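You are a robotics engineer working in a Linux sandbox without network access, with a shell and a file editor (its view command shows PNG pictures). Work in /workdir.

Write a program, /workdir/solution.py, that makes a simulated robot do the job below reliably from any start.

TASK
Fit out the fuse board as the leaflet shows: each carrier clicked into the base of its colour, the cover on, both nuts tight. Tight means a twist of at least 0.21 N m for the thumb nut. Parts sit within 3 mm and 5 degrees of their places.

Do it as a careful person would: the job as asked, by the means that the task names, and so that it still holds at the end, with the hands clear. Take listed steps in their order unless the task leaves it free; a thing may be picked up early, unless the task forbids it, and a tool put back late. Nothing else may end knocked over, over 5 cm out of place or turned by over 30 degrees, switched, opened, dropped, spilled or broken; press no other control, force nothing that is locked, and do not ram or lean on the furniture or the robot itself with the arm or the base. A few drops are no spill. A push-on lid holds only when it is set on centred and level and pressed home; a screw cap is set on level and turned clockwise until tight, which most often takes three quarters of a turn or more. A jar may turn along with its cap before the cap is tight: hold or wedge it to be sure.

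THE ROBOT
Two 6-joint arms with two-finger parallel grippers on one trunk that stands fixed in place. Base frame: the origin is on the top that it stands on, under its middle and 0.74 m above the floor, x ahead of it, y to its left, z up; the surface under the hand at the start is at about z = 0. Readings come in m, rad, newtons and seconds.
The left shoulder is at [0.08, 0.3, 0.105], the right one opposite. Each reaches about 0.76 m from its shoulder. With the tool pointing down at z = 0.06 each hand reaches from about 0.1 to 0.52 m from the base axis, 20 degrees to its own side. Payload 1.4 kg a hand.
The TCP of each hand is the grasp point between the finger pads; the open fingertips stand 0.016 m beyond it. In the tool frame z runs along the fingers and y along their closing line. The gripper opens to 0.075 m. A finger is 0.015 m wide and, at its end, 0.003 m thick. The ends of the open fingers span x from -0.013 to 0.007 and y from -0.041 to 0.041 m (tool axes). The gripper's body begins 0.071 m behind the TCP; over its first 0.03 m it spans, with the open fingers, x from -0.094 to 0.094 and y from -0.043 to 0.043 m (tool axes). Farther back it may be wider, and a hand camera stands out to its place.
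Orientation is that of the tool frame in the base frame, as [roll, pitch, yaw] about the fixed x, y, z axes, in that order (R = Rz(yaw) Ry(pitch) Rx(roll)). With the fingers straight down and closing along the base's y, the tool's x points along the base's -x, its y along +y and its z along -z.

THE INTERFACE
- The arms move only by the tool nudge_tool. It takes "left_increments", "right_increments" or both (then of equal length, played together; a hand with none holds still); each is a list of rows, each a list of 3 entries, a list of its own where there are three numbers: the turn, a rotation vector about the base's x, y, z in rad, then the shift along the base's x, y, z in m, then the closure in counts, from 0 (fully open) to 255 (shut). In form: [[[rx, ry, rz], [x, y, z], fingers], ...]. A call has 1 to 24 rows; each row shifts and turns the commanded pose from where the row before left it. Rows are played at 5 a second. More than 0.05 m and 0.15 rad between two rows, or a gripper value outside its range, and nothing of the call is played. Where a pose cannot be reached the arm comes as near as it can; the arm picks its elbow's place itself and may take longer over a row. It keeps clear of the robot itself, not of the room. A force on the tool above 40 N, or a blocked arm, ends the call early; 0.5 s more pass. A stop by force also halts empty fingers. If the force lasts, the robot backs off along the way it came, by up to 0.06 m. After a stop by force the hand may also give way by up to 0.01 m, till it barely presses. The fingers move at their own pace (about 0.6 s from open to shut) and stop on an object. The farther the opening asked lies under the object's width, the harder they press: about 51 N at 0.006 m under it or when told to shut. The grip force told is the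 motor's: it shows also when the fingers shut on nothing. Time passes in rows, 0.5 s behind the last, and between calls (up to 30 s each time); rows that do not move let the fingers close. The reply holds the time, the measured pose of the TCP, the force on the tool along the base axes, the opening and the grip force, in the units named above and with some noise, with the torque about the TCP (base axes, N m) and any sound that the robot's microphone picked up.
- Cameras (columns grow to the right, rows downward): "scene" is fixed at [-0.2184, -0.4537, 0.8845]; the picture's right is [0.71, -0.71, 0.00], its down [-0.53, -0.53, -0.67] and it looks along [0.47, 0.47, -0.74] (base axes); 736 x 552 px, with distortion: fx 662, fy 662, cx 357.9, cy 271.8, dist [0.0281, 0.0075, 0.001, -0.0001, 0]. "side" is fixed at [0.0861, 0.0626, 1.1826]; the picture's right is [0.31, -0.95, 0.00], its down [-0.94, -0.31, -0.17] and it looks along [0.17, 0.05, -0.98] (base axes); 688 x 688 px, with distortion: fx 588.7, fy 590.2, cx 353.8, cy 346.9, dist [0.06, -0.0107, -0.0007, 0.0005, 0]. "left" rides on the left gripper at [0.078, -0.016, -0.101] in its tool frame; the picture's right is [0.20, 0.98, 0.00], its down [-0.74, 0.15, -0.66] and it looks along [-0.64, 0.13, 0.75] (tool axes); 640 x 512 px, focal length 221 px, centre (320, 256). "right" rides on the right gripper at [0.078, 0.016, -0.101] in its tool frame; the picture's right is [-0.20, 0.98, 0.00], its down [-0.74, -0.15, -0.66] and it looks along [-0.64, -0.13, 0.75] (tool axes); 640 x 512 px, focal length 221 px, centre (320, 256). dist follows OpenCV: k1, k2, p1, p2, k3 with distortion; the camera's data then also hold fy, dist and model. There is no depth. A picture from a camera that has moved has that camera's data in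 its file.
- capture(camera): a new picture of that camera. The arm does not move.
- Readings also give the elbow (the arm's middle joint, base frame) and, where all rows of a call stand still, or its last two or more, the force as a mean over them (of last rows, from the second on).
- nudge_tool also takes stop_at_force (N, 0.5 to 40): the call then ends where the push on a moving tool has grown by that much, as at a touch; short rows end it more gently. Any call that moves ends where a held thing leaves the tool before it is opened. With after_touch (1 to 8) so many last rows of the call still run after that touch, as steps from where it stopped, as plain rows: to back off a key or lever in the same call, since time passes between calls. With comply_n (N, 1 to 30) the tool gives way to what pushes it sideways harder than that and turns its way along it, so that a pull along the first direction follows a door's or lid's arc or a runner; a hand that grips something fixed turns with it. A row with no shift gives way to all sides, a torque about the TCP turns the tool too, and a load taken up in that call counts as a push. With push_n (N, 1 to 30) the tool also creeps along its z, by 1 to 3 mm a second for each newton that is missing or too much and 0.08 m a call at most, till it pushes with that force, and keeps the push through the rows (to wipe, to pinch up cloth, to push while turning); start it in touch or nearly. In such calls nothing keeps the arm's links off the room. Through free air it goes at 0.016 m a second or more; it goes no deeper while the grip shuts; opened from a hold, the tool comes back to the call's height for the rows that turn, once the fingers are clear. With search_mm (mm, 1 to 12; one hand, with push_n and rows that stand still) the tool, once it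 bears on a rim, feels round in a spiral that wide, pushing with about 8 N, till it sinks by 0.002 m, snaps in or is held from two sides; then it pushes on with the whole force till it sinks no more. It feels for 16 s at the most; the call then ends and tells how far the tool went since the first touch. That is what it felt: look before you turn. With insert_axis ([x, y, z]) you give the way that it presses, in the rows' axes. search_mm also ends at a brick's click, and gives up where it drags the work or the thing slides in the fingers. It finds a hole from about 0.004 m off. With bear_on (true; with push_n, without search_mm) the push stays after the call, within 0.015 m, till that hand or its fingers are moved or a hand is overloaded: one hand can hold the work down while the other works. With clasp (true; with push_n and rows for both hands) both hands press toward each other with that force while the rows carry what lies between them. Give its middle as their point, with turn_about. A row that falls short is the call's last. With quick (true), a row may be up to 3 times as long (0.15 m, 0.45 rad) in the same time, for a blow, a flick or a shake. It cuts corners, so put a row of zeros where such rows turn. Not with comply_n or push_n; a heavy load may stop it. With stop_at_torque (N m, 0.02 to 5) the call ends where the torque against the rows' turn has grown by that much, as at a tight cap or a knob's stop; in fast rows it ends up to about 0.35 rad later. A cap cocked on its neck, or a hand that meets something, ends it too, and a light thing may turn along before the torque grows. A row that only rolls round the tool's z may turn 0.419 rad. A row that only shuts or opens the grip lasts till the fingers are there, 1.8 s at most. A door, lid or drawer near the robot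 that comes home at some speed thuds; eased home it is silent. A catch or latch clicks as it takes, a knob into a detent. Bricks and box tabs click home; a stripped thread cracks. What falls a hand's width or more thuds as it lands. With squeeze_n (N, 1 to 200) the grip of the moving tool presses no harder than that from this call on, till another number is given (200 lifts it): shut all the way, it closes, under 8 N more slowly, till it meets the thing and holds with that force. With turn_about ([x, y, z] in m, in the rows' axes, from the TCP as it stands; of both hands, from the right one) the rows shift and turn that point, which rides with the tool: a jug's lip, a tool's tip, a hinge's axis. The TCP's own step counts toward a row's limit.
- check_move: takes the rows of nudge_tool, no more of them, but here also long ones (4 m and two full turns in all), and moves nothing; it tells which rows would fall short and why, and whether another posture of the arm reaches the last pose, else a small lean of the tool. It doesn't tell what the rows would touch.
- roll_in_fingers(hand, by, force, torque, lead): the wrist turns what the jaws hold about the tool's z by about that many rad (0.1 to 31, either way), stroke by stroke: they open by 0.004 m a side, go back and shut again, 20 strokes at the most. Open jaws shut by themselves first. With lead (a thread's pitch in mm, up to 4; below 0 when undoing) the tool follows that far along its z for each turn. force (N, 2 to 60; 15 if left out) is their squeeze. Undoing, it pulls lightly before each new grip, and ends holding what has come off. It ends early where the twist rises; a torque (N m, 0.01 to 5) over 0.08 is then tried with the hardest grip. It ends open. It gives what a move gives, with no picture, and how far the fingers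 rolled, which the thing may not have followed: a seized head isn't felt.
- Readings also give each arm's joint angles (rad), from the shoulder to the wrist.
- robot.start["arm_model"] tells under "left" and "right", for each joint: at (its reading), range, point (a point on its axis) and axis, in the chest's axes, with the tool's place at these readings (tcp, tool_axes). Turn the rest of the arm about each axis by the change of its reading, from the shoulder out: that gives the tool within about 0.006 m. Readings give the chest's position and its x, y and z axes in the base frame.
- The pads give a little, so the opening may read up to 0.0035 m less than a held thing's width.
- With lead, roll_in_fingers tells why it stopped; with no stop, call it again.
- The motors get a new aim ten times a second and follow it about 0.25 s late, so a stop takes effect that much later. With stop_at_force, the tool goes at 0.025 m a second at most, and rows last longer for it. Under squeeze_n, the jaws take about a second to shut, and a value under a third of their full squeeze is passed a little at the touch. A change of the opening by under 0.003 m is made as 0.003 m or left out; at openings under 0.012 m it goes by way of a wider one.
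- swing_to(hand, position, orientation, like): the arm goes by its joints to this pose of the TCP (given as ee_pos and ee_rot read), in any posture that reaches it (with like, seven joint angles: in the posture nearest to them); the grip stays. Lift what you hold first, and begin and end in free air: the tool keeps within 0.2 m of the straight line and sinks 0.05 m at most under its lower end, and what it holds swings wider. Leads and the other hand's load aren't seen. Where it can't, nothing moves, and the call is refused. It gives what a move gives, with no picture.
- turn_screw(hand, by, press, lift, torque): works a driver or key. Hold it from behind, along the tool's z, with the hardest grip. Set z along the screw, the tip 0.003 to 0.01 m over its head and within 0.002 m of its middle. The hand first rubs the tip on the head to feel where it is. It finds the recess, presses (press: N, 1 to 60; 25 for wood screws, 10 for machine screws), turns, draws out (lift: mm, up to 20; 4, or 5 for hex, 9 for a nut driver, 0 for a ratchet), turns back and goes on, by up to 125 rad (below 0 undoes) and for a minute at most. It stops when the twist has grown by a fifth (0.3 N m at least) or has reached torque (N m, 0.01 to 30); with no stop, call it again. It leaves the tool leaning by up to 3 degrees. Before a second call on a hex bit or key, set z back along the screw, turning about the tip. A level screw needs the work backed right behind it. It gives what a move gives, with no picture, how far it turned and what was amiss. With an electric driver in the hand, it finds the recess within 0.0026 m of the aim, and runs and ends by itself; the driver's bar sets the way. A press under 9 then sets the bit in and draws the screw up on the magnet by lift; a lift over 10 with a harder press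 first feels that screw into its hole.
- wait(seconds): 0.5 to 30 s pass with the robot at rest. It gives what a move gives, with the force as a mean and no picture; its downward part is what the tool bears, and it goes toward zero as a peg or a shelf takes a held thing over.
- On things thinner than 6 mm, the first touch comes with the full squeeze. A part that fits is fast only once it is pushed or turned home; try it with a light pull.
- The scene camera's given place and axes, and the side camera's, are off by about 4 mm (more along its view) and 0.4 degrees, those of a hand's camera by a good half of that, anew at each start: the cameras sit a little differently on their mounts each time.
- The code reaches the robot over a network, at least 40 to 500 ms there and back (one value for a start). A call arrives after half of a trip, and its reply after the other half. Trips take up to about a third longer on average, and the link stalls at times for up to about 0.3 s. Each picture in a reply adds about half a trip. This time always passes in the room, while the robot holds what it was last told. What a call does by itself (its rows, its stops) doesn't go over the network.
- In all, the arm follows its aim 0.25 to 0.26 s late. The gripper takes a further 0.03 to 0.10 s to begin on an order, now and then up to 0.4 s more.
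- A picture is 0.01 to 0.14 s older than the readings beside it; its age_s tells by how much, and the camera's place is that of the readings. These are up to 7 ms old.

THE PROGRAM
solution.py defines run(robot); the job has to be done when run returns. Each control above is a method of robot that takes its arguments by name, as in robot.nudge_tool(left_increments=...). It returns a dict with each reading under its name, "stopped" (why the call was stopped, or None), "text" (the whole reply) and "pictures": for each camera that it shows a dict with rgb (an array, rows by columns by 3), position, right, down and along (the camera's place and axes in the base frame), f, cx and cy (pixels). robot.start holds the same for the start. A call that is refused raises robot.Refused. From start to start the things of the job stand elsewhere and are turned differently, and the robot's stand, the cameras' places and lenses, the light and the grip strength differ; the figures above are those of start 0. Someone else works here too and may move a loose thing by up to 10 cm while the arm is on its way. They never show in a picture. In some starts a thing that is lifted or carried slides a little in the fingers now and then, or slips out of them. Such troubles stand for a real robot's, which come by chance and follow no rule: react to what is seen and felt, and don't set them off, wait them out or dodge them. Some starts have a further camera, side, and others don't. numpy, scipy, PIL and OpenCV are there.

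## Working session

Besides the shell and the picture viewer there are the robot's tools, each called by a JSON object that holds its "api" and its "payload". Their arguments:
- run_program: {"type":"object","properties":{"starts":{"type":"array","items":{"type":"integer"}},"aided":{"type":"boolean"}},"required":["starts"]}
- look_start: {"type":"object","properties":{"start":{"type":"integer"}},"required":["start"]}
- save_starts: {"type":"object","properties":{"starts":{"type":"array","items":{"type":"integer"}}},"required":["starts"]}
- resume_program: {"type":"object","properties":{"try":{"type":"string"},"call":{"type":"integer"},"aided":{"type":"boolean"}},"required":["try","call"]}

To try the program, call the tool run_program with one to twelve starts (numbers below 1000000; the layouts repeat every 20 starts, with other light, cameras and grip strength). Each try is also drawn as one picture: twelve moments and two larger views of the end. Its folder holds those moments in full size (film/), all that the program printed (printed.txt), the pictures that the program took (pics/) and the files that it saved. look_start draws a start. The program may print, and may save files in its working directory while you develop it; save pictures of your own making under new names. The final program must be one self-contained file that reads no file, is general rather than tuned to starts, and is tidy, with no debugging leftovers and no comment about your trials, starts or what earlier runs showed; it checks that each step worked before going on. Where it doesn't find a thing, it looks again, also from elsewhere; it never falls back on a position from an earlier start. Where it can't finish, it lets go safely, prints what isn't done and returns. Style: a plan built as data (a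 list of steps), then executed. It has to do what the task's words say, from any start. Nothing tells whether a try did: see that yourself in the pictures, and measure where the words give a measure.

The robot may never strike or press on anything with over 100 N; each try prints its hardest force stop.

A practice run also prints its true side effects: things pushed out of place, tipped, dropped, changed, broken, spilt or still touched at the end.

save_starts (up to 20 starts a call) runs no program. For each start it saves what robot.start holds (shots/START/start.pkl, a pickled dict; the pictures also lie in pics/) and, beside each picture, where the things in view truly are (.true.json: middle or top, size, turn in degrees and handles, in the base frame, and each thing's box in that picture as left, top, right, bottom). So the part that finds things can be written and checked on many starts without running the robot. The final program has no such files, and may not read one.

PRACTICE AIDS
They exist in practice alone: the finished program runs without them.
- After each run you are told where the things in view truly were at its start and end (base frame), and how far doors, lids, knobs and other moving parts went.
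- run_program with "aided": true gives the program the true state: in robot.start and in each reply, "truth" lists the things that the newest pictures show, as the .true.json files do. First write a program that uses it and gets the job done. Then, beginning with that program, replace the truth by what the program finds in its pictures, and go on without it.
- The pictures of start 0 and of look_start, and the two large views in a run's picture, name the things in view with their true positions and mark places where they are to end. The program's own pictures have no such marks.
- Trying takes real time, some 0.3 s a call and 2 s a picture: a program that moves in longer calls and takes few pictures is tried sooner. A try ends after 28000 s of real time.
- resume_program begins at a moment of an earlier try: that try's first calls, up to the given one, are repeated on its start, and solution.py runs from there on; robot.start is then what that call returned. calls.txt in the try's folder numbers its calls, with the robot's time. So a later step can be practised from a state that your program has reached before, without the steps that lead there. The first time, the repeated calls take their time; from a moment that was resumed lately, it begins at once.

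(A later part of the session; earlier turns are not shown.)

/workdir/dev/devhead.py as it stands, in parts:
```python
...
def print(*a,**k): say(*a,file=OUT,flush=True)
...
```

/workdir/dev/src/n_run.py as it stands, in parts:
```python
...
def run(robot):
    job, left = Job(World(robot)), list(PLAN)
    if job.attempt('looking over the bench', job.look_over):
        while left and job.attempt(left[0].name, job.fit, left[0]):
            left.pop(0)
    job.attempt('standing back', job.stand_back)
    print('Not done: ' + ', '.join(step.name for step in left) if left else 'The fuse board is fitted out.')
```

{"api": "run_program", "payload": {"starts": [303,300,306,308,311,312,314,316,318,307], "aided": false}}

```text
start 303: the program ran to its end; ended at 2406 s after 1003 calls; force stops 0; side effects: none; picture: runs/041_start303/film.png
truly, at the start (base frame, m): fuse base middle [0.419, 0.16, 0.012], turned 153.0 degrees; fuse base middle [0.205, 0.129, 0.012], turned 19.0 degrees; fuse base middle [0.267, -0.118, 0.012], turned -77.0 degrees; fuse base middle [0.484, 0.197, 0.012], turned 64.0 degrees; fuse base middle [0.233, 0.047, 0.012], turned 94.0 degrees; fuse base middle [0.487, 0.126, 0.012], turned 59.0 degrees; fuse cover middle [0.358, 0.285, 0.032], turned 3.0 degrees; fuse carrier middle [0.298, -0.185, 0.011], turned 6.0 degrees; fuse carrier middle [0.167, -0.444, 0.011], turned 20.0 degrees; fuse carrier middle [0.273, -0.273, 0.011], turned -6.0 degrees; fuse carrier middle [0.321, -0.56, 0.011], turned 164.0 degrees; fuse carrier middle [0.414, -0.555, 0.011], turned 99.0 degrees; fuse carrier middle [0.348, -0.279, 0.019], turned 177.0 degrees; thumb nut middle [0.186, -0.273, 0.008], turned 150.0 degrees; thumb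 nut middle [0.162, -0.375, 0.008], turned -122.0 degrees; carrier holder middle [0.375, -0.385, 0.01], turned -90.0 degrees
truly, at the end (base frame, m): fuse base middle [0.483, -0.003, 0.044], turned 90.0 degrees; fuse base middle [0.483, -0.042, 0.044], turned -90.0 degrees; fuse base middle [0.483, -0.081, 0.044], turned -90.0 degrees; fuse base middle [0.483, -0.12, 0.044], turned -90.0 degrees; fuse base middle [0.483, -0.159, 0.044], turned 90.0 degrees; fuse base middle [0.483, -0.197, 0.044], turned -90.0 degrees; fuse cover middle [0.483, -0.099, 0.075], turned -90.0 degrees; fuse carrier middle [0.483, -0.003, 0.062], turned -91.0 degrees; fuse carrier middle [0.482, -0.042, 0.062], turned 90.0 degrees; fuse carrier middle [0.483, -0.081, 0.062], turned 90.0 degrees; fuse carrier middle [0.482, -0.12, 0.062], turned 90.0 degrees; fuse carrier middle [0.483, -0.159, 0.062], turned 90.0 degrees; fuse carrier middle [0.483, -0.197, 0.062], turned -90.0 degrees; thumb nut middle [0.483, -0.232, 0.096], turned -49.0 degrees; thumb nut middle [0.483, 0.032, 0.096], turned -40.0 degrees; carrier holder middle [0.375, -0.385, 0.01], turned -90.0 degrees
the blue base: the blue base is not where it was
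The fuse board is fitted out.

start 300: the program ran to its end; ended at 1956 s after 850 calls; force stops 0; side effects: none; picture: runs/041_start300/film.png
truly, at the start (base frame, m): fuse base middle [0.328, 0.2, 0.012], turned -174.0 degrees; fuse base middle [0.317, 0.031, 0.012], turned 106.0 degrees; fuse base middle [0.258, 0.14, 0.012], turned 115.0 degrees; fuse base middle [0.465, 0.286, 0.012], turned 13.0 degrees; fuse base middle [0.227, 0.194, 0.012], turned 94.0 degrees; fuse base middle [0.263, 0.279, 0.012], turned 80.0 degrees; fuse cover middle [0.346, 0.507, 0.032], turned 164.0 degrees; fuse carrier middle [0.189, -0.115, 0.011], turned 2.0 degrees; fuse carrier middle [0.313, -0.052, 0.011], turned -38.0 degrees; fuse carrier middle [0.225, -0.043, 0.011], turned 3.0 degrees; fuse carrier middle [0.184, 0.104, 0.011], turned 55.0 degrees; fuse carrier middle [0.354, -0.403, 0.011], turned 87.0 degrees; fuse carrier middle [0.139, -0.042, 0.011], turned -41.0 degrees; thumb nut middle [0.191, -0.318, 0.008], turned 20.0 degrees; thumb nut middle [0.121, -0.183, 0.008], turned 101.0 degrees; carrier holder middle [0.375, -0.235, 0.01], turned -90.0 degrees
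truly, at the end (base frame, m): fuse base middle [0.483, 0.147, 0.044], turned -90.0 degrees; fuse base middle [0.483, 0.109, 0.044], turned 90.0 degrees; fuse base middle [0.483, 0.07, 0.044], turned 90.0 degrees; fuse base middle [0.483, 0.03, 0.044], turned 90.0 degrees; fuse base middle [0.483, -0.008, 0.044], turned 90.0 degrees; fuse base middle [0.483, -0.047, 0.044], turned 90.0 degrees; fuse cover middle [0.483, 0.05, 0.075], turned 90.0 degrees; fuse carrier middle [0.483, 0.147, 0.062], turned -90.0 degrees; fuse carrier middle [0.482, 0.109, 0.062], turned -90.0 degrees; fuse carrier middle [0.483, 0.07, 0.062], turned -90.0 degrees; fuse carrier middle [0.482, 0.03, 0.062], turned 90.0 degrees; fuse carrier middle [0.483, -0.008, 0.062], turned -91.0 degrees; fuse carrier middle [0.483, -0.047, 0.062], turned 91.0 degrees; thumb nut middle [0.483, -0.082, 0.096], turned 66.0 degrees; thumb nut middle [0.483, 0.182, 0.096], turned 144.0 degrees; carrier holder middle [0.375, -0.235, 0.01], turned -90.0 degrees
the blue base: the blue base is not seen in the hand
The fuse board is fitted out.

start 306: the program ran to its end; ended at 2317 s after 1006 calls; force stops 0; side effects: none; picture: runs/041_start306/film.png
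truly, at the start (base frame, m): fuse base middle [0.335, 0.061, 0.012], turned -172.0 degrees; fuse base middle [0.399, 0.428, 0.012], turned 78.0 degrees; fuse base middle [0.539, 0.189, 0.012], turned 133.0 degrees; fuse base middle [0.373, 0.213, 0.012], turned 25.0 degrees; fuse base middle [0.255, -0.019, 0.012], turned -137.0 degrees; fuse base middle [0.345, -0.026, 0.012], turned 72.0 degrees; fuse cover middle [0.395, 0.32, 0.032], turned 0.0 degrees; fuse carrier middle [0.214, -0.375, 0.011], turned -4.0 degrees; fuse carrier middle [0.472, -0.53, 0.011], turned -96.0 degrees; fuse carrier middle [0.292, -0.453, 0.011], turned -19.0 degrees; fuse carrier middle [0.28, -0.535, 0.011], turned -119.0 degrees; fuse carrier middle [0.265, -0.199, 0.011], turned -79.0 degrees; fuse carrier middle [0.549, -0.247, 0.014], turned -96.0 degrees; thumb nut middle [0.531, -0.394, 0.008], turned 89.0 degrees; thumb nut middle [0.293, -0.305, 0.008], turned -30.0 degrees; carrier holder middle [0.425, -0.335, 0.01], turned -90.0 degrees
truly, at the end (base frame, m): fuse base middle [0.533, 0.047, 0.044], turned -90.0 degrees; fuse base middle [0.533, 0.008, 0.044], turned 90.0 degrees; fuse base middle [0.533, -0.031, 0.044], turned 90.0 degrees; fuse base middle [0.533, -0.07, 0.044], turned -90.0 degrees; fuse base middle [0.533, -0.109, 0.044], turned 90.0 degrees; fuse base middle [0.533, -0.147, 0.044], turned 90.0 degrees; fuse cover middle [0.533, -0.05, 0.075], turned -90.0 degrees; fuse carrier middle [0.533, 0.047, 0.062], turned -91.0 degrees; fuse carrier middle [0.533, 0.009, 0.062], turned -91.0 degrees; fuse carrier middle [0.533, -0.031, 0.062], turned -89.0 degrees; fuse carrier middle [0.533, -0.07, 0.062], turned 90.0 degrees; fuse carrier middle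 [0.532, -0.109, 0.062], turned 90.0 degrees; fuse carrier middle [0.532, -0.147, 0.062], turned -89.0 degrees; thumb nut middle [0.533, -0.182, 0.096], turned 69.0 degrees; thumb nut middle [0.533, 0.082, 0.096], turned -81.0 degrees; carrier holder middle [0.425, -0.335, 0.01], turned -90.0 degrees
The fuse board is fitted out.

start 308: the program ran to its end; ended at 2023 s after 955 calls; force stops 0; side effects: none; picture: runs/041_start308/film.png
truly, at the start (base frame, m): fuse base middle [0.401, 0.379, 0.012], turned 154.0 degrees; fuse base middle [0.178, 0.271, 0.012], turned -49.0 degrees; fuse base middle [0.342, 0.121, 0.012], turned 8.0 degrees; fuse base middle [0.504, 0.343, 0.012], turned 3.0 degrees; fuse base middle [0.339, 0.285, 0.012], turned -169.0 degrees; fuse base middle [0.29, 0.197, 0.012], turned 64.0 degrees; fuse cover middle [0.36, 0.542, 0.032], turned -36.0 degrees; fuse carrier middle [0.22, -0.159, 0.011], turned 47.0 degrees; fuse carrier middle [0.308, -0.207, 0.011], turned -20.0 degrees; fuse carrier middle [0.317, 0.037, 0.011], turned -32.0 degrees; fuse carrier middle [0.526, -0.3, 0.011], turned -116.0 degrees; fuse carrier middle [0.191, 0.053, 0.011], turned 148.0 degrees; fuse carrier middle [0.529, -0.172, 0.011], turned -20.0 degrees; thumb nut middle [0.462, -0.322, 0.008], turned -75.0 degrees; thumb nut middle [0.334, -0.031, 0.008], turned 115.0 degrees; carrier holder middle [0.425, -0.185, 0.01], turned -90.0 degrees
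truly, at the end (base frame, m): fuse base middle [0.533, 0.197, 0.044], turned 90.0 degrees; fuse base middle [0.533, 0.159, 0.044], turned -90.0 degrees; fuse base middle [0.533, 0.12, 0.044], turned 90.0 degrees; fuse base middle [0.533, 0.081, 0.044], turned 90.0 degrees; fuse base middle [0.533, 0.042, 0.044], turned -90.0 degrees; fuse base middle [0.533, 0.003, 0.044], turned 90.0 degrees; fuse cover middle [0.534, 0.1, 0.075], turned -90.0 degrees; fuse carrier middle [0.533, 0.197, 0.062], turned -90.0 degrees; fuse carrier middle [0.533, 0.159, 0.062], turned -90.0 degrees; fuse carrier middle [0.533, 0.12, 0.062], turned -90.0 degrees; fuse carrier middle [0.533, 0.081, 0.062], turned -90.0 degrees; fuse carrier middle [0.533, 0.042, 0.062], turned -91.0 degrees; fuse carrier middle [0.533, 0.003, 0.062], turned -90.0 degrees; thumb nut middle [0.533, 0.232, 0.096], turned 99.0 degrees; thumb nut middle [0.533, -0.032, 0.096], turned 114.0 degrees; carrier holder middle [0.425, -0.185, 0.01], turned -90.0 degrees
the white base: the white base is not where it was
the white base: the white base is not where it was
The fuse board is fitted out.

start 311: the program ran to its end; ended at 2221 s after 937 calls; force stops 0; side effects: none; picture: runs/041_start311/film.png
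truly, at the start (base frame, m): fuse base middle [0.512, 0.286, 0.012], turned -25.0 degrees; fuse base middle [0.339, 0.167, 0.012], turned 118.0 degrees; fuse base middle [0.334, 0.038, 0.012], turned 11.0 degrees; fuse base middle [0.232, 0.144, 0.012], turned -131.0 degrees; fuse base middle [0.438, 0.509, 0.012], turned -125.0 degrees; fuse base middle [0.254, 0.219, 0.012], turned -85.0 degrees; fuse cover middle [0.408, 0.381, 0.032], turned 1.0 degrees; fuse carrier middle [0.287, -0.284, 0.011], turned 134.0 degrees; fuse carrier middle [0.196, -0.322, 0.011], turned -108.0 degrees; fuse carrier middle [0.527, -0.423, 0.011], turned -171.0 degrees; fuse carrier middle [0.186, -0.152, 0.011], turned -57.0 degrees; fuse carrier middle [0.194, 0.072, 0.011], turned -20.0 degrees; fuse carrier middle [0.326, -0.043, 0.011], turned -47.0 degrees; thumb nut middle [0.344, -0.448, 0.008], turned 120.0 degrees; thumb nut middle [0.447, -0.41, 0.008], turned -61.0 degrees; carrier holder middle [0.425, -0.285, 0.01], turned -90.0 degrees
truly, at the end (base frame, m): fuse base middle [0.533, 0.097, 0.044], turned -90.0 degrees; fuse base middle [0.533, 0.059, 0.044], turned 90.0 degrees; fuse base middle [0.533, 0.02, 0.044], turned 90.0 degrees; fuse base middle [0.533, -0.02, 0.044], turned 90.0 degrees; fuse base middle [0.532, -0.059, 0.044], turned -90.0 degrees; fuse base middle [0.533, -0.097, 0.044], turned -90.0 degrees; fuse cover middle [0.534, 0.0, 0.075], turned -90.0 degrees; fuse carrier middle [0.533, 0.097, 0.062], turned -90.0 degrees; fuse carrier middle [0.533, 0.059, 0.062], turned -90.0 degrees; fuse carrier middle [0.533, 0.02, 0.062], turned -90.0 degrees; fuse carrier middle [0.533, -0.02, 0.062], turned 91.0 degrees; fuse carrier middle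 [0.532, -0.059, 0.062], turned 90.0 degrees; fuse carrier middle [0.533, -0.097, 0.062], turned 90.0 degrees; thumb nut middle [0.533, -0.132, 0.096], turned 110.0 degrees; thumb nut middle [0.533, 0.132, 0.096], turned 67.0 degrees; carrier holder middle [0.425, -0.285, 0.01], turned -90.0 degrees
the white base: the white base is not seen in the hand
the yellow carrier: the yellow carrier is not where it was
The fuse board is fitted out.

start 312: the program ran to its end; ended at 2032 s after 895 calls; force stops 0; side effects: none; picture: runs/041_start312/film.png
truly, at the start (base frame, m): fuse base middle [0.247, 0.214, 0.012], turned 72.0 degrees; fuse base middle [0.367, 0.073, 0.012], turned -84.0 degrees; fuse base middle [0.51, 0.355, 0.012], turned -137.0 degrees; fuse base middle [0.253, 0.322, 0.012], turned -51.0 degrees; fuse base middle [0.274, 0.153, 0.012], turned -174.0 degrees; fuse base middle [0.349, 0.206, 0.012], turned -124.0 degrees; fuse cover middle [0.306, 0.512, 0.032], turned -21.0 degrees; fuse carrier middle [0.452, -0.399, 0.011], turned -173.0 degrees; fuse carrier middle [0.344, 0.137, 0.011], turned -26.0 degrees; fuse carrier middle [0.269, -0.043, 0.011], turned -101.0 degrees; fuse carrier middle [0.264, -0.181, 0.011], turned 133.0 degrees; fuse carrier middle [0.285, 0.056, 0.011], turned -10.0 degrees; fuse carrier middle [0.42, -0.315, 0.011], turned -148.0 degrees; thumb nut middle [0.338, -0.053, 0.008], turned 178.0 degrees; thumb nut middle [0.349, -0.304, 0.008], turned -166.0 degrees; carrier holder middle [0.425, -0.185, 0.01], turned -90.0 degrees
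truly, at the end (base frame, m): fuse base middle [0.533, 0.197, 0.044], turned 90.0 degrees; fuse base middle [0.533, 0.159, 0.044], turned -90.0 degrees; fuse base middle [0.533, 0.12, 0.044], turned -90.0 degrees; fuse base middle [0.533, 0.081, 0.044], turned -90.0 degrees; fuse base middle [0.533, 0.041, 0.044], turned -90.0 degrees; fuse base middle [0.533, 0.003, 0.044], turned -90.0 degrees; fuse cover middle [0.534, 0.099, 0.075], turned -90.0 degrees; fuse carrier middle [0.533, 0.197, 0.062], turned -90.0 degrees; fuse carrier middle [0.533, 0.159, 0.062], turned -91.0 degrees; fuse carrier middle [0.533, 0.12, 0.062], turned -91.0 degrees; fuse carrier middle [0.533, 0.081, 0.062], turned -91.0 degrees; fuse carrier middle [0.533, 0.042, 0.062], turned -91.0 degrees; fuse carrier middle [0.533, 0.003, 0.062], turned -91.0 degrees; thumb nut middle [0.533, 0.232, 0.096], turned 151.0 degrees; thumb nut middle [0.533, -0.032, 0.096], turned -172.0 degrees; carrier holder middle [0.425, -0.185, 0.01], turned -90.0 degrees
The fuse board is fitted out.

start 314: the program ran to its end; ended at 2121 s after 1014 calls; force stops 0; side effects: none; picture: runs/041_start314/film.png
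truly, at the start (base frame, m): fuse base middle [0.443, 0.304, 0.012], turned 165.0 degrees; fuse base middle [0.38, 0.146, 0.012], turned -136.0 degrees; fuse base middle [0.358, 0.232, 0.012], turned -81.0 degrees; fuse base middle [0.294, 0.181, 0.012], turned -2.0 degrees; fuse base middle [0.577, 0.28, 0.012], turned -175.0 degrees; fuse base middle [0.173, 0.159, 0.012], turned 55.0 degrees; fuse cover middle [0.345, 0.515, 0.032], turned -54.0 degrees; fuse carrier middle [0.33, 0.082, 0.011], turned -73.0 degrees; fuse carrier middle [0.273, -0.137, 0.011], turned 76.0 degrees; fuse carrier middle [0.35, -0.057, 0.011], turned 116.0 degrees; fuse carrier middle [0.456, -0.391, 0.011], turned 131.0 degrees; fuse carrier middle [0.268, 0.0, 0.011], turned -69.0 degrees; fuse carrier middle [0.244, -0.385, 0.011], turned -92.0 degrees; thumb nut middle [0.394, -0.374, 0.008], turned 174.0 degrees; thumb nut middle [0.53, -0.341, 0.008], turned -54.0 degrees; carrier holder middle [0.425, -0.235, 0.01], turned -90.0 degrees
truly, at the end (base frame, m): fuse base middle [0.533, 0.147, 0.044], turned 90.0 degrees; fuse base middle [0.533, 0.109, 0.044], turned -90.0 degrees; fuse base middle [0.533, 0.07, 0.044], turned -90.0 degrees; fuse base middle [0.533, 0.031, 0.044], turned 90.0 degrees; fuse base middle [0.533, -0.008, 0.044], turned -90.0 degrees; fuse base middle [0.533, -0.047, 0.044], turned -90.0 degrees; fuse cover middle [0.533, 0.051, 0.075], turned -90.0 degrees; fuse carrier middle [0.532, 0.147, 0.062], turned -90.0 degrees; fuse carrier middle [0.532, 0.109, 0.062], turned -91.0 degrees; fuse carrier middle [0.533, 0.07, 0.062], turned -90.0 degrees; fuse carrier middle [0.533, 0.031, 0.062], turned -91.0 degrees; fuse carrier middle [0.533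, -0.008, 0.062], turned -91.0 degrees; fuse carrier middle [0.533, -0.047, 0.062], turned -89.0 degrees; thumb nut middle [0.533, -0.082, 0.096], turned 151.0 degrees; thumb nut middle [0.533, 0.182, 0.096], turned 108.0 degrees; carrier holder middle [0.425, -0.235, 0.01], turned -90.0 degrees
the green base: the fingers did not shut on the green base
the green base: the green base is not where it was
the right nut: the nut is not seen in the hand
the right nut: the right hand was stopped
the right nut: the nut is not where it was
The fuse board is fitted out.

start 316: the program ran to its end; ended at 2179 s after 928 calls; force stops 0; side effects: none; picture: runs/041_start316/film.png
truly, at the start (base frame, m): fuse base middle [0.378, -0.021, 0.012], turned -82.0 degrees; fuse base middle [0.381, 0.047, 0.012], turned 70.0 degrees; fuse base middle [0.319, 0.301, 0.012], turned 96.0 degrees; fuse base middle [0.326, 0.111, 0.012], turned -43.0 degrees; fuse base middle [0.284, 0.039, 0.012], turned -77.0 degrees; fuse base middle [0.243, -0.08, 0.012], turned -47.0 degrees; fuse cover middle [0.397, 0.219, 0.032], turned -3.0 degrees; fuse carrier middle [0.339, -0.097, 0.011], turned 166.0 degrees; fuse carrier middle [0.291, -0.169, 0.011], turned 173.0 degrees; fuse carrier middle [0.253, -0.265, 0.011], turned 27.0 degrees; fuse carrier middle [0.554, -0.283, 0.011], turned 32.0 degrees; fuse carrier middle [0.383, -0.436, 0.011], turned 94.0 degrees; fuse carrier middle [0.365, -0.212, 0.011], turned -169.0 degrees; thumb nut middle [0.455, -0.517, 0.008], turned -70.0 degrees; thumb nut middle [0.323, -0.454, 0.008], turned 162.0 degrees; carrier holder middle [0.425, -0.335, 0.01], turned -90.0 degrees
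truly, at the end (base frame, m): fuse base middle [0.533, 0.047, 0.044], turned -90.0 degrees; fuse base middle [0.533, 0.009, 0.044], turned 90.0 degrees; fuse base middle [0.533, -0.031, 0.044], turned 90.0 degrees; fuse base middle [0.533, -0.07, 0.044], turned -90.0 degrees; fuse base middle [0.533, -0.109, 0.044], turned -90.0 degrees; fuse base middle [0.533, -0.147, 0.044], turned -90.0 degrees; fuse cover middle [0.534, -0.05, 0.075], turned -90.0 degrees; fuse carrier middle [0.533, 0.047, 0.062], turned -91.0 degrees; fuse carrier middle [0.534, 0.009, 0.062], turned -91.0 degrees; fuse carrier middle [0.533, -0.031, 0.062], turned 90.0 degrees; fuse carrier middle [0.533, -0.07, 0.062], turned -90.0 degrees; fuse carrier middle [0.533, -0.109, 0.062], turned 90.0 degrees; fuse carrier middle [0.533, -0.147, 0.062], turned 90.0 degrees; thumb nut middle [0.533, -0.182, 0.096], turned -91.0 degrees; thumb nut middle [0.533, 0.082, 0.096], turned 114.0 degrees; carrier holder middle [0.425, -0.335, 0.01], turned -90.0 degrees
The fuse board is fitted out.

start 318: the program ran to its end; ended at 2230 s after 975 calls; force stops 0; side effects: none; picture: runs/041_start318/film.png
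truly, at the start (base frame, m): fuse base middle [0.356, 0.03, 0.012], turned -99.0 degrees; fuse base middle [0.363, -0.058, 0.012], turned 69.0 degrees; fuse base middle [0.245, 0.099, 0.012], turned -149.0 degrees; fuse base middle [0.311, 0.091, 0.012], turned 8.0 degrees; fuse base middle [0.41, 0.234, 0.012], turned -28.0 degrees; fuse base middle [0.249, 0.179, 0.012], turned -172.0 degrees; fuse cover middle [0.381, 0.4, 0.032], turned 175.0 degrees; fuse carrier middle [0.183, -0.218, 0.011], turned -27.0 degrees; fuse carrier middle [0.276, -0.226, 0.011], turned -37.0 degrees; fuse carrier middle [0.275, -0.505, 0.011], turned 137.0 degrees; fuse carrier middle [0.191, -0.125, 0.011], turned -166.0 degrees; fuse carrier middle [0.477, -0.496, 0.011], turned -55.0 degrees; fuse carrier middle [0.276, -0.055, 0.011], turned 70.0 degrees; thumb nut middle [0.414, -0.423, 0.008], turned -145.0 degrees; thumb nut middle [0.23, -0.371, 0.008], turned 159.0 degrees; carrier holder middle [0.425, -0.285, 0.01], turned -90.0 degrees
truly, at the end (base frame, m): fuse base middle [0.533, 0.098, 0.044], turned -91.0 degrees; fuse base middle [0.533, 0.059, 0.044], turned 90.0 degrees; fuse base middle [0.533, 0.019, 0.044], turned -90.0 degrees; fuse base middle [0.533, -0.02, 0.044], turned -90.0 degrees; fuse base middle [0.533, -0.059, 0.044], turned -90.0 degrees; fuse base middle [0.534, -0.098, 0.044], turned 90.0 degrees; fuse cover middle [0.534, -0.001, 0.075], turned 90.0 degrees; fuse carrier middle [0.533, 0.097, 0.062], turned -91.0 degrees; fuse carrier middle [0.533, 0.059, 0.062], turned -91.0 degrees; fuse carrier middle [0.533, 0.019, 0.062], turned -90.0 degrees; fuse carrier middle [0.533, -0.02, 0.062], turned 90.0 degrees; fuse carrier middle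 [0.533, -0.059, 0.062], turned 90.0 degrees; fuse carrier middle [0.533, -0.098, 0.062], turned -90.0 degrees; thumb nut middle [0.533, 0.132, 0.096], turned -169.0 degrees; thumb nut middle [0.533, -0.132, 0.096], turned 79.0 degrees; carrier holder middle [0.425, -0.285, 0.01], turned -90.0 degrees
the yellow carrier: a pose is out of reach
The fuse board is fitted out.

start 307: the program ran to its end; ended at 2572 s after 1230 calls; force stops 1, the hardest at 40 N; side effects: none; picture: runs/041_start307/film.png
truly, at the start (base frame, m): fuse base middle [0.354, 0.238, 0.012], turned -119.0 degrees; fuse base middle [0.339, -0.01, 0.012], turned 103.0 degrees; fuse base middle [0.559, 0.16, 0.012], turned -30.0 degrees; fuse base middle [0.192, -0.054, 0.012], turned 112.0 degrees; fuse base middle [0.368, 0.099, 0.012], turned -146.0 degrees; fuse base middle [0.125, 0.174, 0.012], turned 92.0 degrees; fuse cover middle [0.47, 0.304, 0.032], turned -87.0 degrees; fuse carrier middle [0.378, -0.076, 0.011], turned -7.0 degrees; fuse carrier middle [0.259, -0.213, 0.011], turned -79.0 degrees; fuse carrier middle [0.563, -0.269, 0.011], turned -53.0 degrees; fuse carrier middle [0.45, -0.289, 0.026], turned -21.0 degrees; fuse carrier middle [0.207, -0.351, 0.011], turned -43.0 degrees; fuse carrier middle [0.527, -0.402, 0.011], turned 16.0 degrees; thumb nut middle [0.368, -0.475, 0.008], turned -77.0 degrees; thumb nut middle [0.298, -0.373, 0.008], turned -3.0 degrees; carrier holder middle [0.41, -0.353, 0.01], turned -86.0 degrees
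truly, at the end (base frame, m): fuse base middle [0.533, 0.047, 0.044], turned -90.0 degrees; fuse base middle [0.533, 0.009, 0.044], turned 90.0 degrees; fuse base middle [0.533, -0.031, 0.044], turned -90.0 degrees; fuse base middle [0.533, -0.07, 0.044], turned 90.0 degrees; fuse base middle [0.533, -0.109, 0.044], turned 90.0 degrees; fuse base middle [0.533, -0.147, 0.044], turned 90.0 degrees; fuse cover middle [0.534, -0.051, 0.075], turned -90.0 degrees; fuse carrier middle [0.533, 0.047, 0.062], turned -91.0 degrees; fuse carrier middle [0.533, 0.009, 0.062], turned -90.0 degrees; fuse carrier middle [0.533, -0.031, 0.062], turned 90.0 degrees; fuse carrier middle [0.533, -0.07, 0.062], turned -90.0 degrees; fuse carrier middle [0.533, -0.109, 0.062], turned 90.0 degrees; fuse carrier middle [0.533, -0.147, 0.062], turned -90.0 degrees; thumb nut middle [0.533, 0.082, 0.096], turned 122.0 degrees; thumb nut middle [0.533, -0.182, 0.096], turned -21.0 degrees; carrier holder middle [0.41, -0.353, 0.01], turned -86.0 degrees
the yellow base: the yellow base is not seen in the hand
the green base: it does not go in
the green base: it does not go in
the green base: it does not go in
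the cover: the fingers do not get round the cover
the cover: the fingers do not get round the cover
The fuse board is fitted out.
```

```bash
cd /workdir/runs; ls 041_start307 041_start307/film; ls 041_start307/pics | wc -l; tail -60 041_start307/calls.txt | cut -c1-200; cp /workdir/solution.py /workdir/dev/solution_041.py
```

```text
041_start307:
calls.txt
film
film.png
pics
printed.txt
solution.py

041_start307/film:
00_0s.png
01_61s.png
02_118s.png
03_233s.png
04_373s.png
05_590s.png
06_858s.png
07_1058s.png
08_1324s.png
09_1731s.png
10_2130s.png
11_2572s.png
414
1171 2464.9 s nudge_tool
1172 2466.0 s nudge_tool
1173 2470.4 s nudge_tool
1174 2471.4 s nudge_tool
1175 2474.6 s nudge_tool
1176 2475.5 s nudge_tool
1177 2476.6 s nudge_tool
1178 2480.6 s nudge_tool
1179 2481.7 s nudge_tool
1180 2484.8 s nudge_tool
1181 2485.8 s nudge_tool
1182 2486.7 s nudge_tool
1183 2487.8 s nudge_tool
1184 2492.6 s nudge_tool
1185 2493.7 s nudge_tool
1186 2496.9 s nudge_tool
1187 2497.8 s nudge_tool
1188 2498.7 s nudge_tool
1189 2500.3 s nudge_tool
1190 2506.2 s nudge_tool
1191 2507.3 s nudge_tool
1192 2510.6 s nudge_tool
1193 2511.5 s nudge_tool
1194 2512.6 s nudge_tool
1195 2517.0 s nudge_tool
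1196 2518.1 s nudge_tool
1197 2521.4 s nudge_tool
1198 2522.3 s nudge_tool
1199 2523.2 s nudge_tool
1200 2524.3 s nudge_tool
1201 2528.3 s nudge_tool
1202 2529.4 s nudge_tool
1203 2532.7 s nudge_tool
1204 2533.6 s nudge_tool
1205 2534.5 s nudge_tool
1206 2535.6 s nudge_tool
1207 2541.6 s nudge_tool
1208 2542.7 s nudge_tool
1209 2546.1 s nudge_tool
1210 2547.1 s nudge_tool
1211 2547.9 s nudge_tool
1212 2549.1 s nudge_tool
1213 2550.2 s nudge_tool
1214 2551.3 s nudge_tool
1215 2552.2 s swing_to
1216 2553.2 s nudge_tool
1217 2554.3 s nudge_tool
1218 2555.4 s nudge_tool
1219 2556.9 s nudge_tool
1220 2558.0 s nudge_tool
1221 2558.9 s swing_to
1222 2559.8 s nudge_tool
1223 2561.0 s nudge_tool
1224 2562.4 s nudge_tool
1225 2563.6 s nudge_tool
1226 2564.5 s swing_to
1227 2566.2 s nudge_tool
1228 2566.4 s capture
1229 2568.2 s nudge_tool
1230 2571.9 s nudge_tool
```

View /workdir/runs/041_start307/film.png

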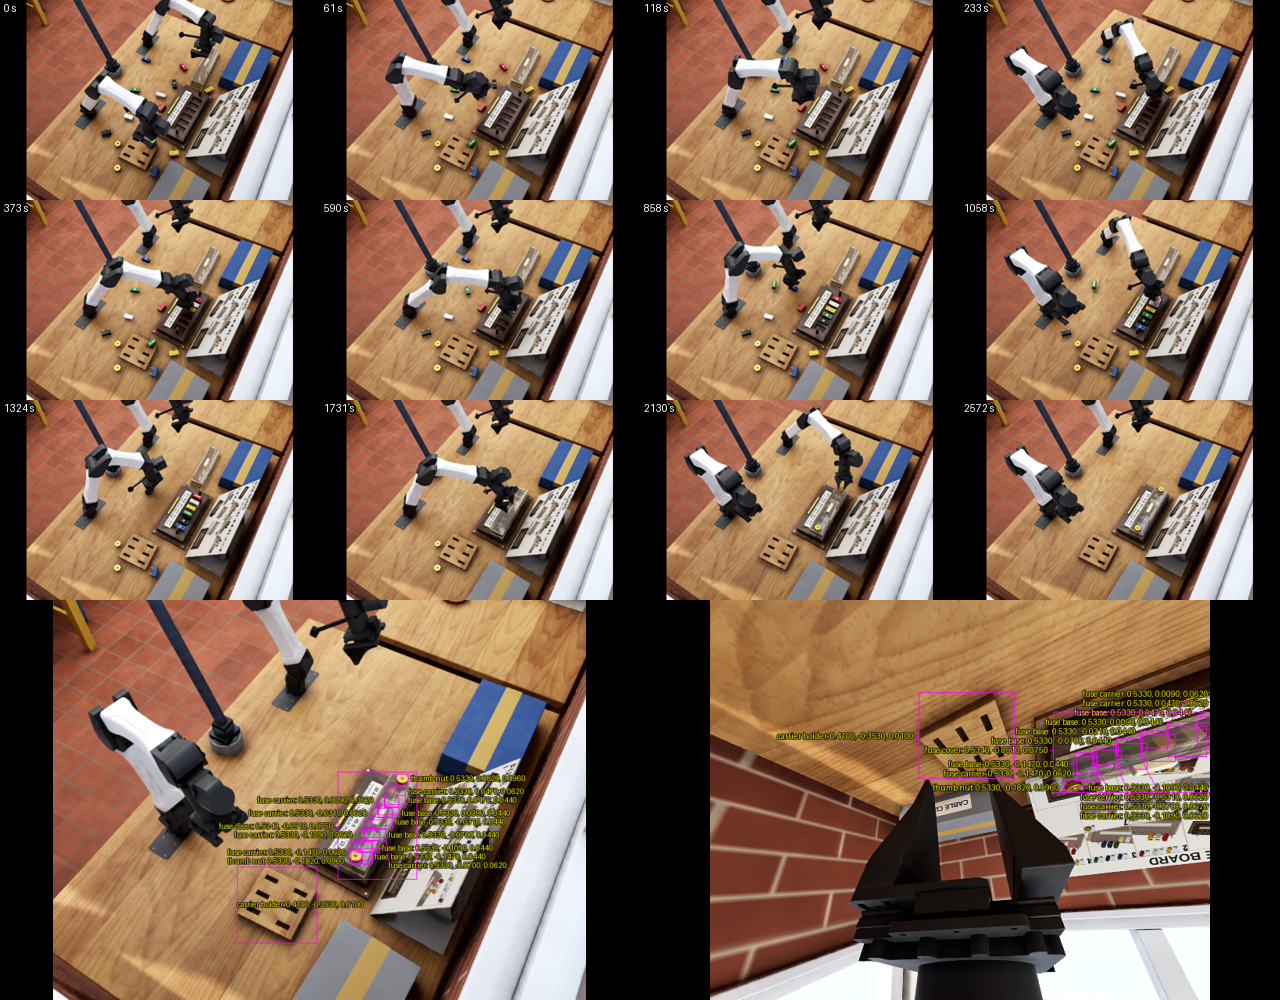

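```bash
cd /workdir/runs; cat > /workdir/dev/ev.py <<'E'
import sys,glob,cv2,numpy as np
def events(run):
    calls=[l.split() for l in open(f'{run}/calls.txt') if l[0].isdigit()]
    caps=[i for i,c in enumerate(calls) if c[3]=='capture']
    P=sorted(glob.glob(f'{run}/pics/*.png'),key=lambda f:int(f.split('/')[-1].split('_')[0]))[-len(caps):]
    tr=[l.strip() for l in open(f'{run}/printed.txt') if ':' in l]
    w=[i for i,c in enumerate(calls) if c[3]=='wait'][::2]
    return calls,caps,P,list(zip(w,tr))
if __name__=='__main__':
    rows=[]
    for a in sys.argv[2:]:
        run,*sel=a.split(':'); run='/workdir/runs/041_start'+run
        calls,caps,P,ev=events(run)
        for n,(i,t) in enumerate(ev):
            if sel and str(n) not in sel[0].split(','): continue
            k=int(np.searchsorted(caps,i))-1; print(run[-3:],n,calls[i][:2],t,k)
            r=[]
            for j in range(k-2,k+3):
                im=cv2.resize(cv2.imread(P[j]),(400,320),interpolation=cv2.INTER_AREA)
                cv2.putText(im,f'{run[-3:]} #{j} t={calls[caps[j]][1]}'+(' '+t.split(':')[1][:28] if j==k else ''),(4,14),0,.45,(255,255,255),1)
                r.append(im)
            rows.append(np.hstack(r))
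    cv2.imwrite(sys.argv[1],np.vstack(rows))
E
python /workdir/dev/ev.py /tmp/e1.png 314; python /workdir/dev/ev.py /tmp/e2.png 300 311 307:0 303; python /workdir/dev/ev.py /tmp/e3.png 307:3,4,5 308
```

```text
314 0 ['160', '351.4'] the green base: the fingers did not shut on the green base 46
314 1 ['167', '370.9'] the green base: the green base is not where it was 47
314 2 ['674', '1387.8'] the right nut: the nut is not seen in the hand 153
314 3 ['677', '1395.9'] the right nut: the right hand was stopped 153
314 4 ['684', '1413.5'] the right nut: the nut is not where it was 154
300 0 ['217', '483.0'] the blue base: the blue base is not seen in the hand 59
311 0 ['113', '301.1'] the white base: the white base is not seen in the hand 36
311 1 ['377', '835.0'] the yellow carrier: the yellow carrier is not where it was 92
307 0 ['135', '316.8'] the yellow base: the yellow base is not seen in the hand 41
303 0 ['254', '565.8'] the blue base: the blue base is not where it was 66
307 3 ['308', '643.5'] the green base: it does not go in 71
307 4 ['783', '1594.6'] the cover: the fingers do not get round the cover 170
307 5 ['798', '1620.4'] the cover: the fingers do not get round the cover 172
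308 0 ['99', '257.0'] the white base: the white base is not where it was 33
308 1 ['106', '278.0'] the white base: the white base is not where it was 34
```

View /tmp/e1.png

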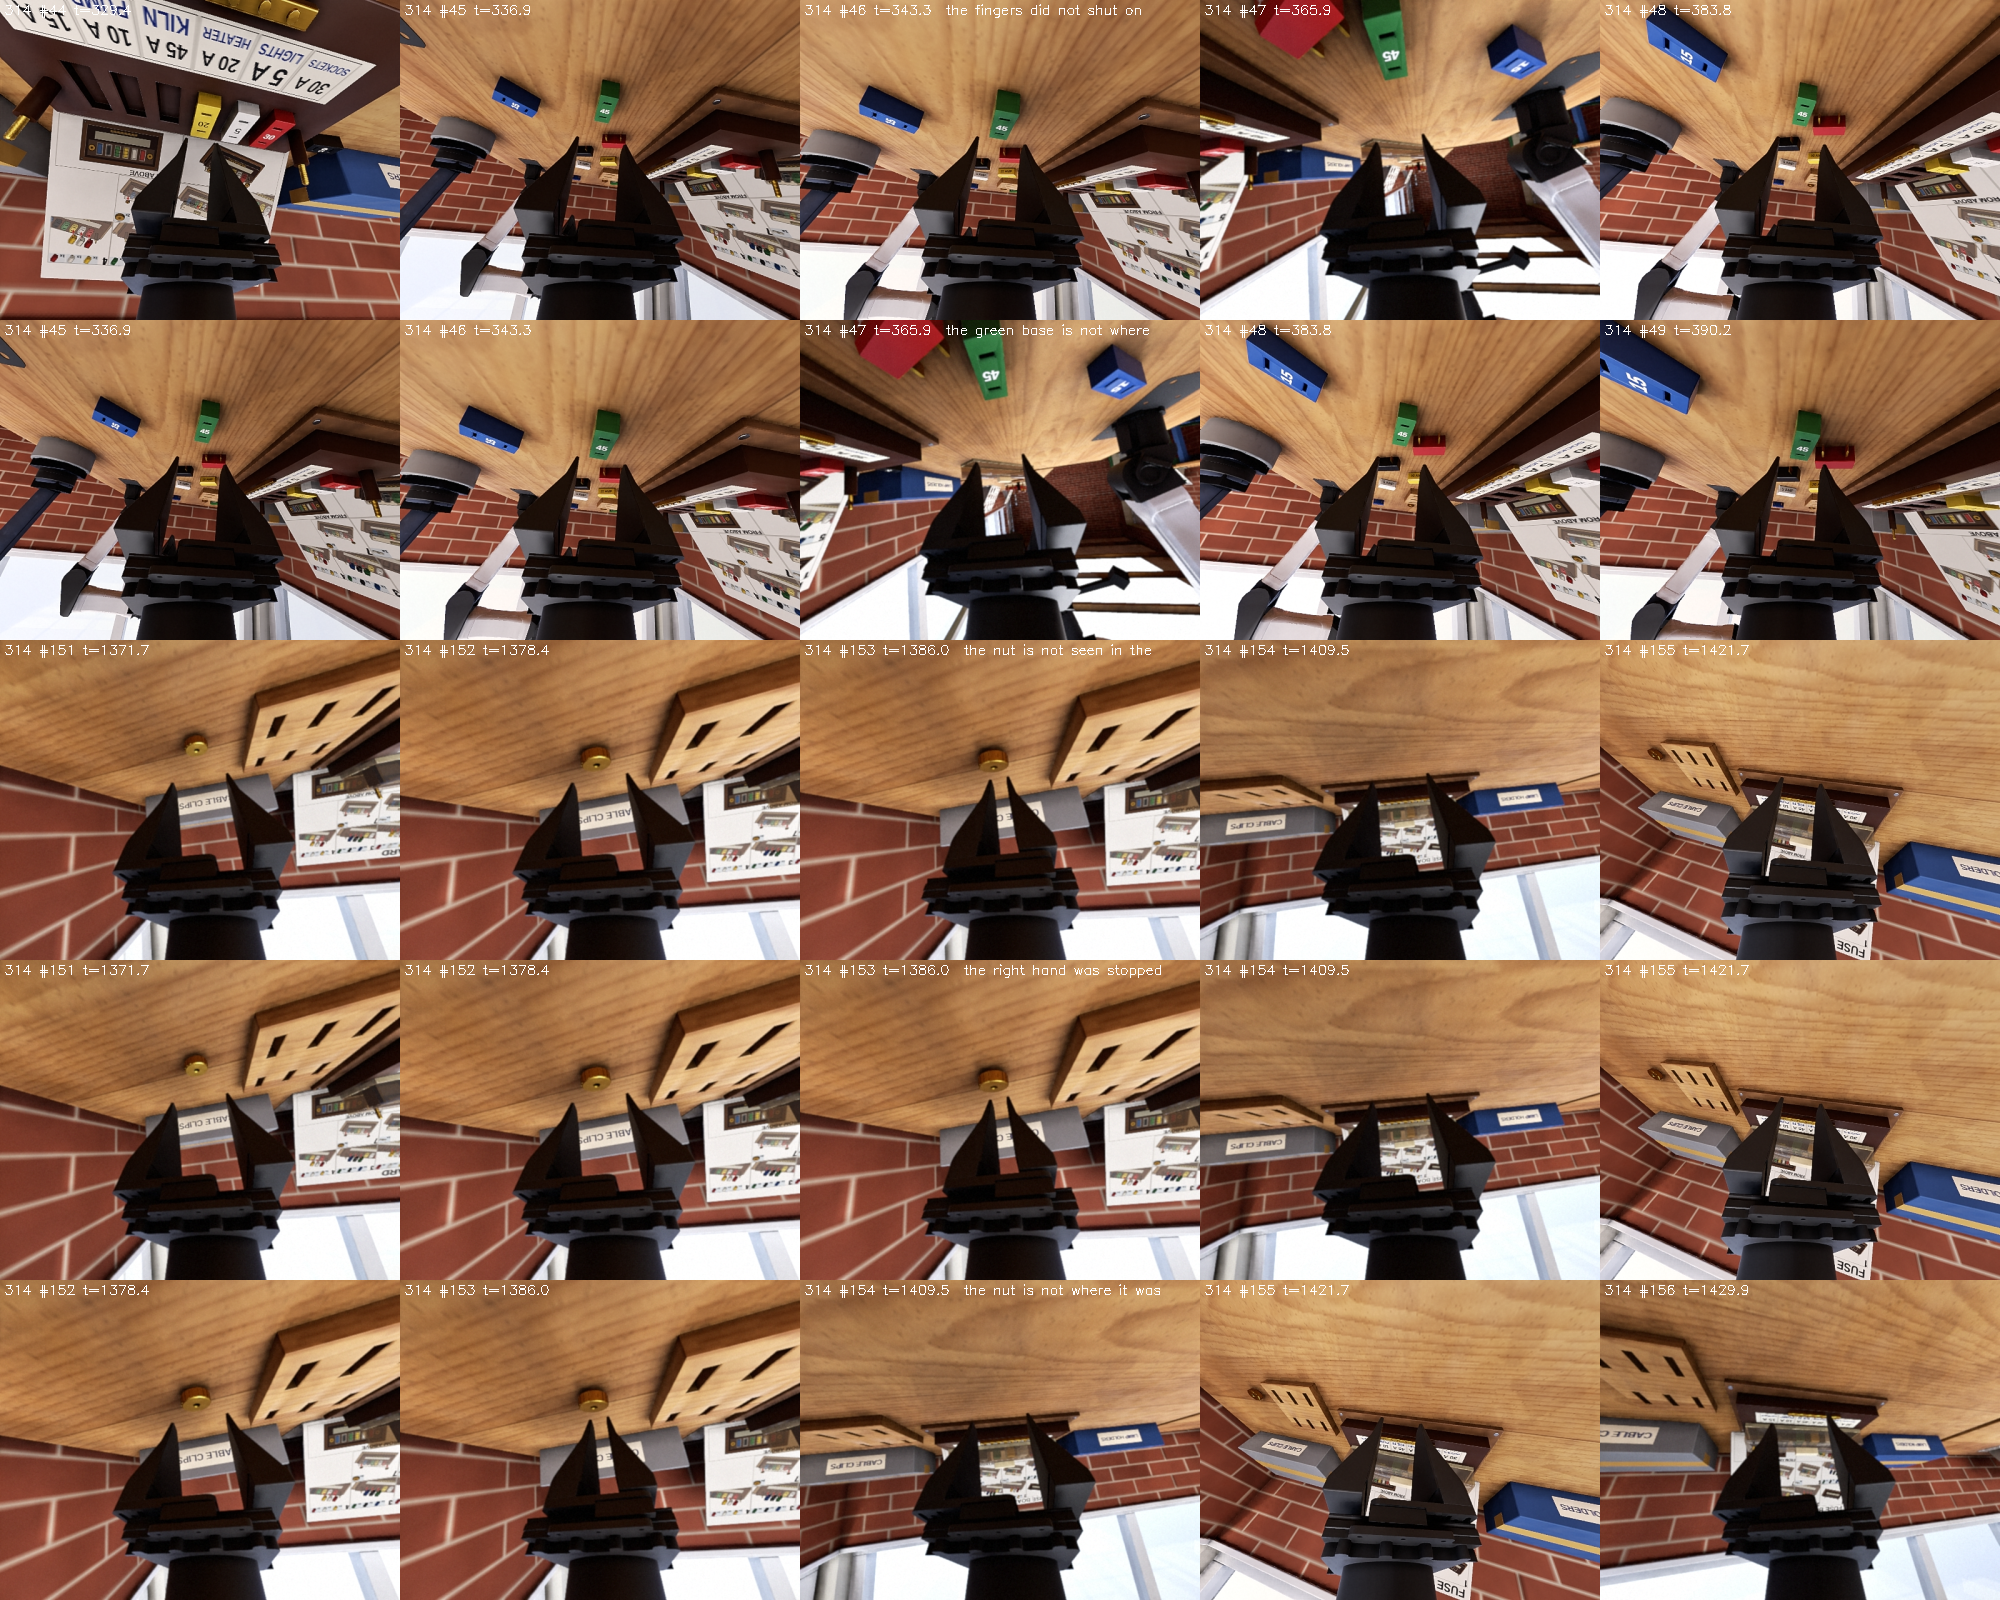

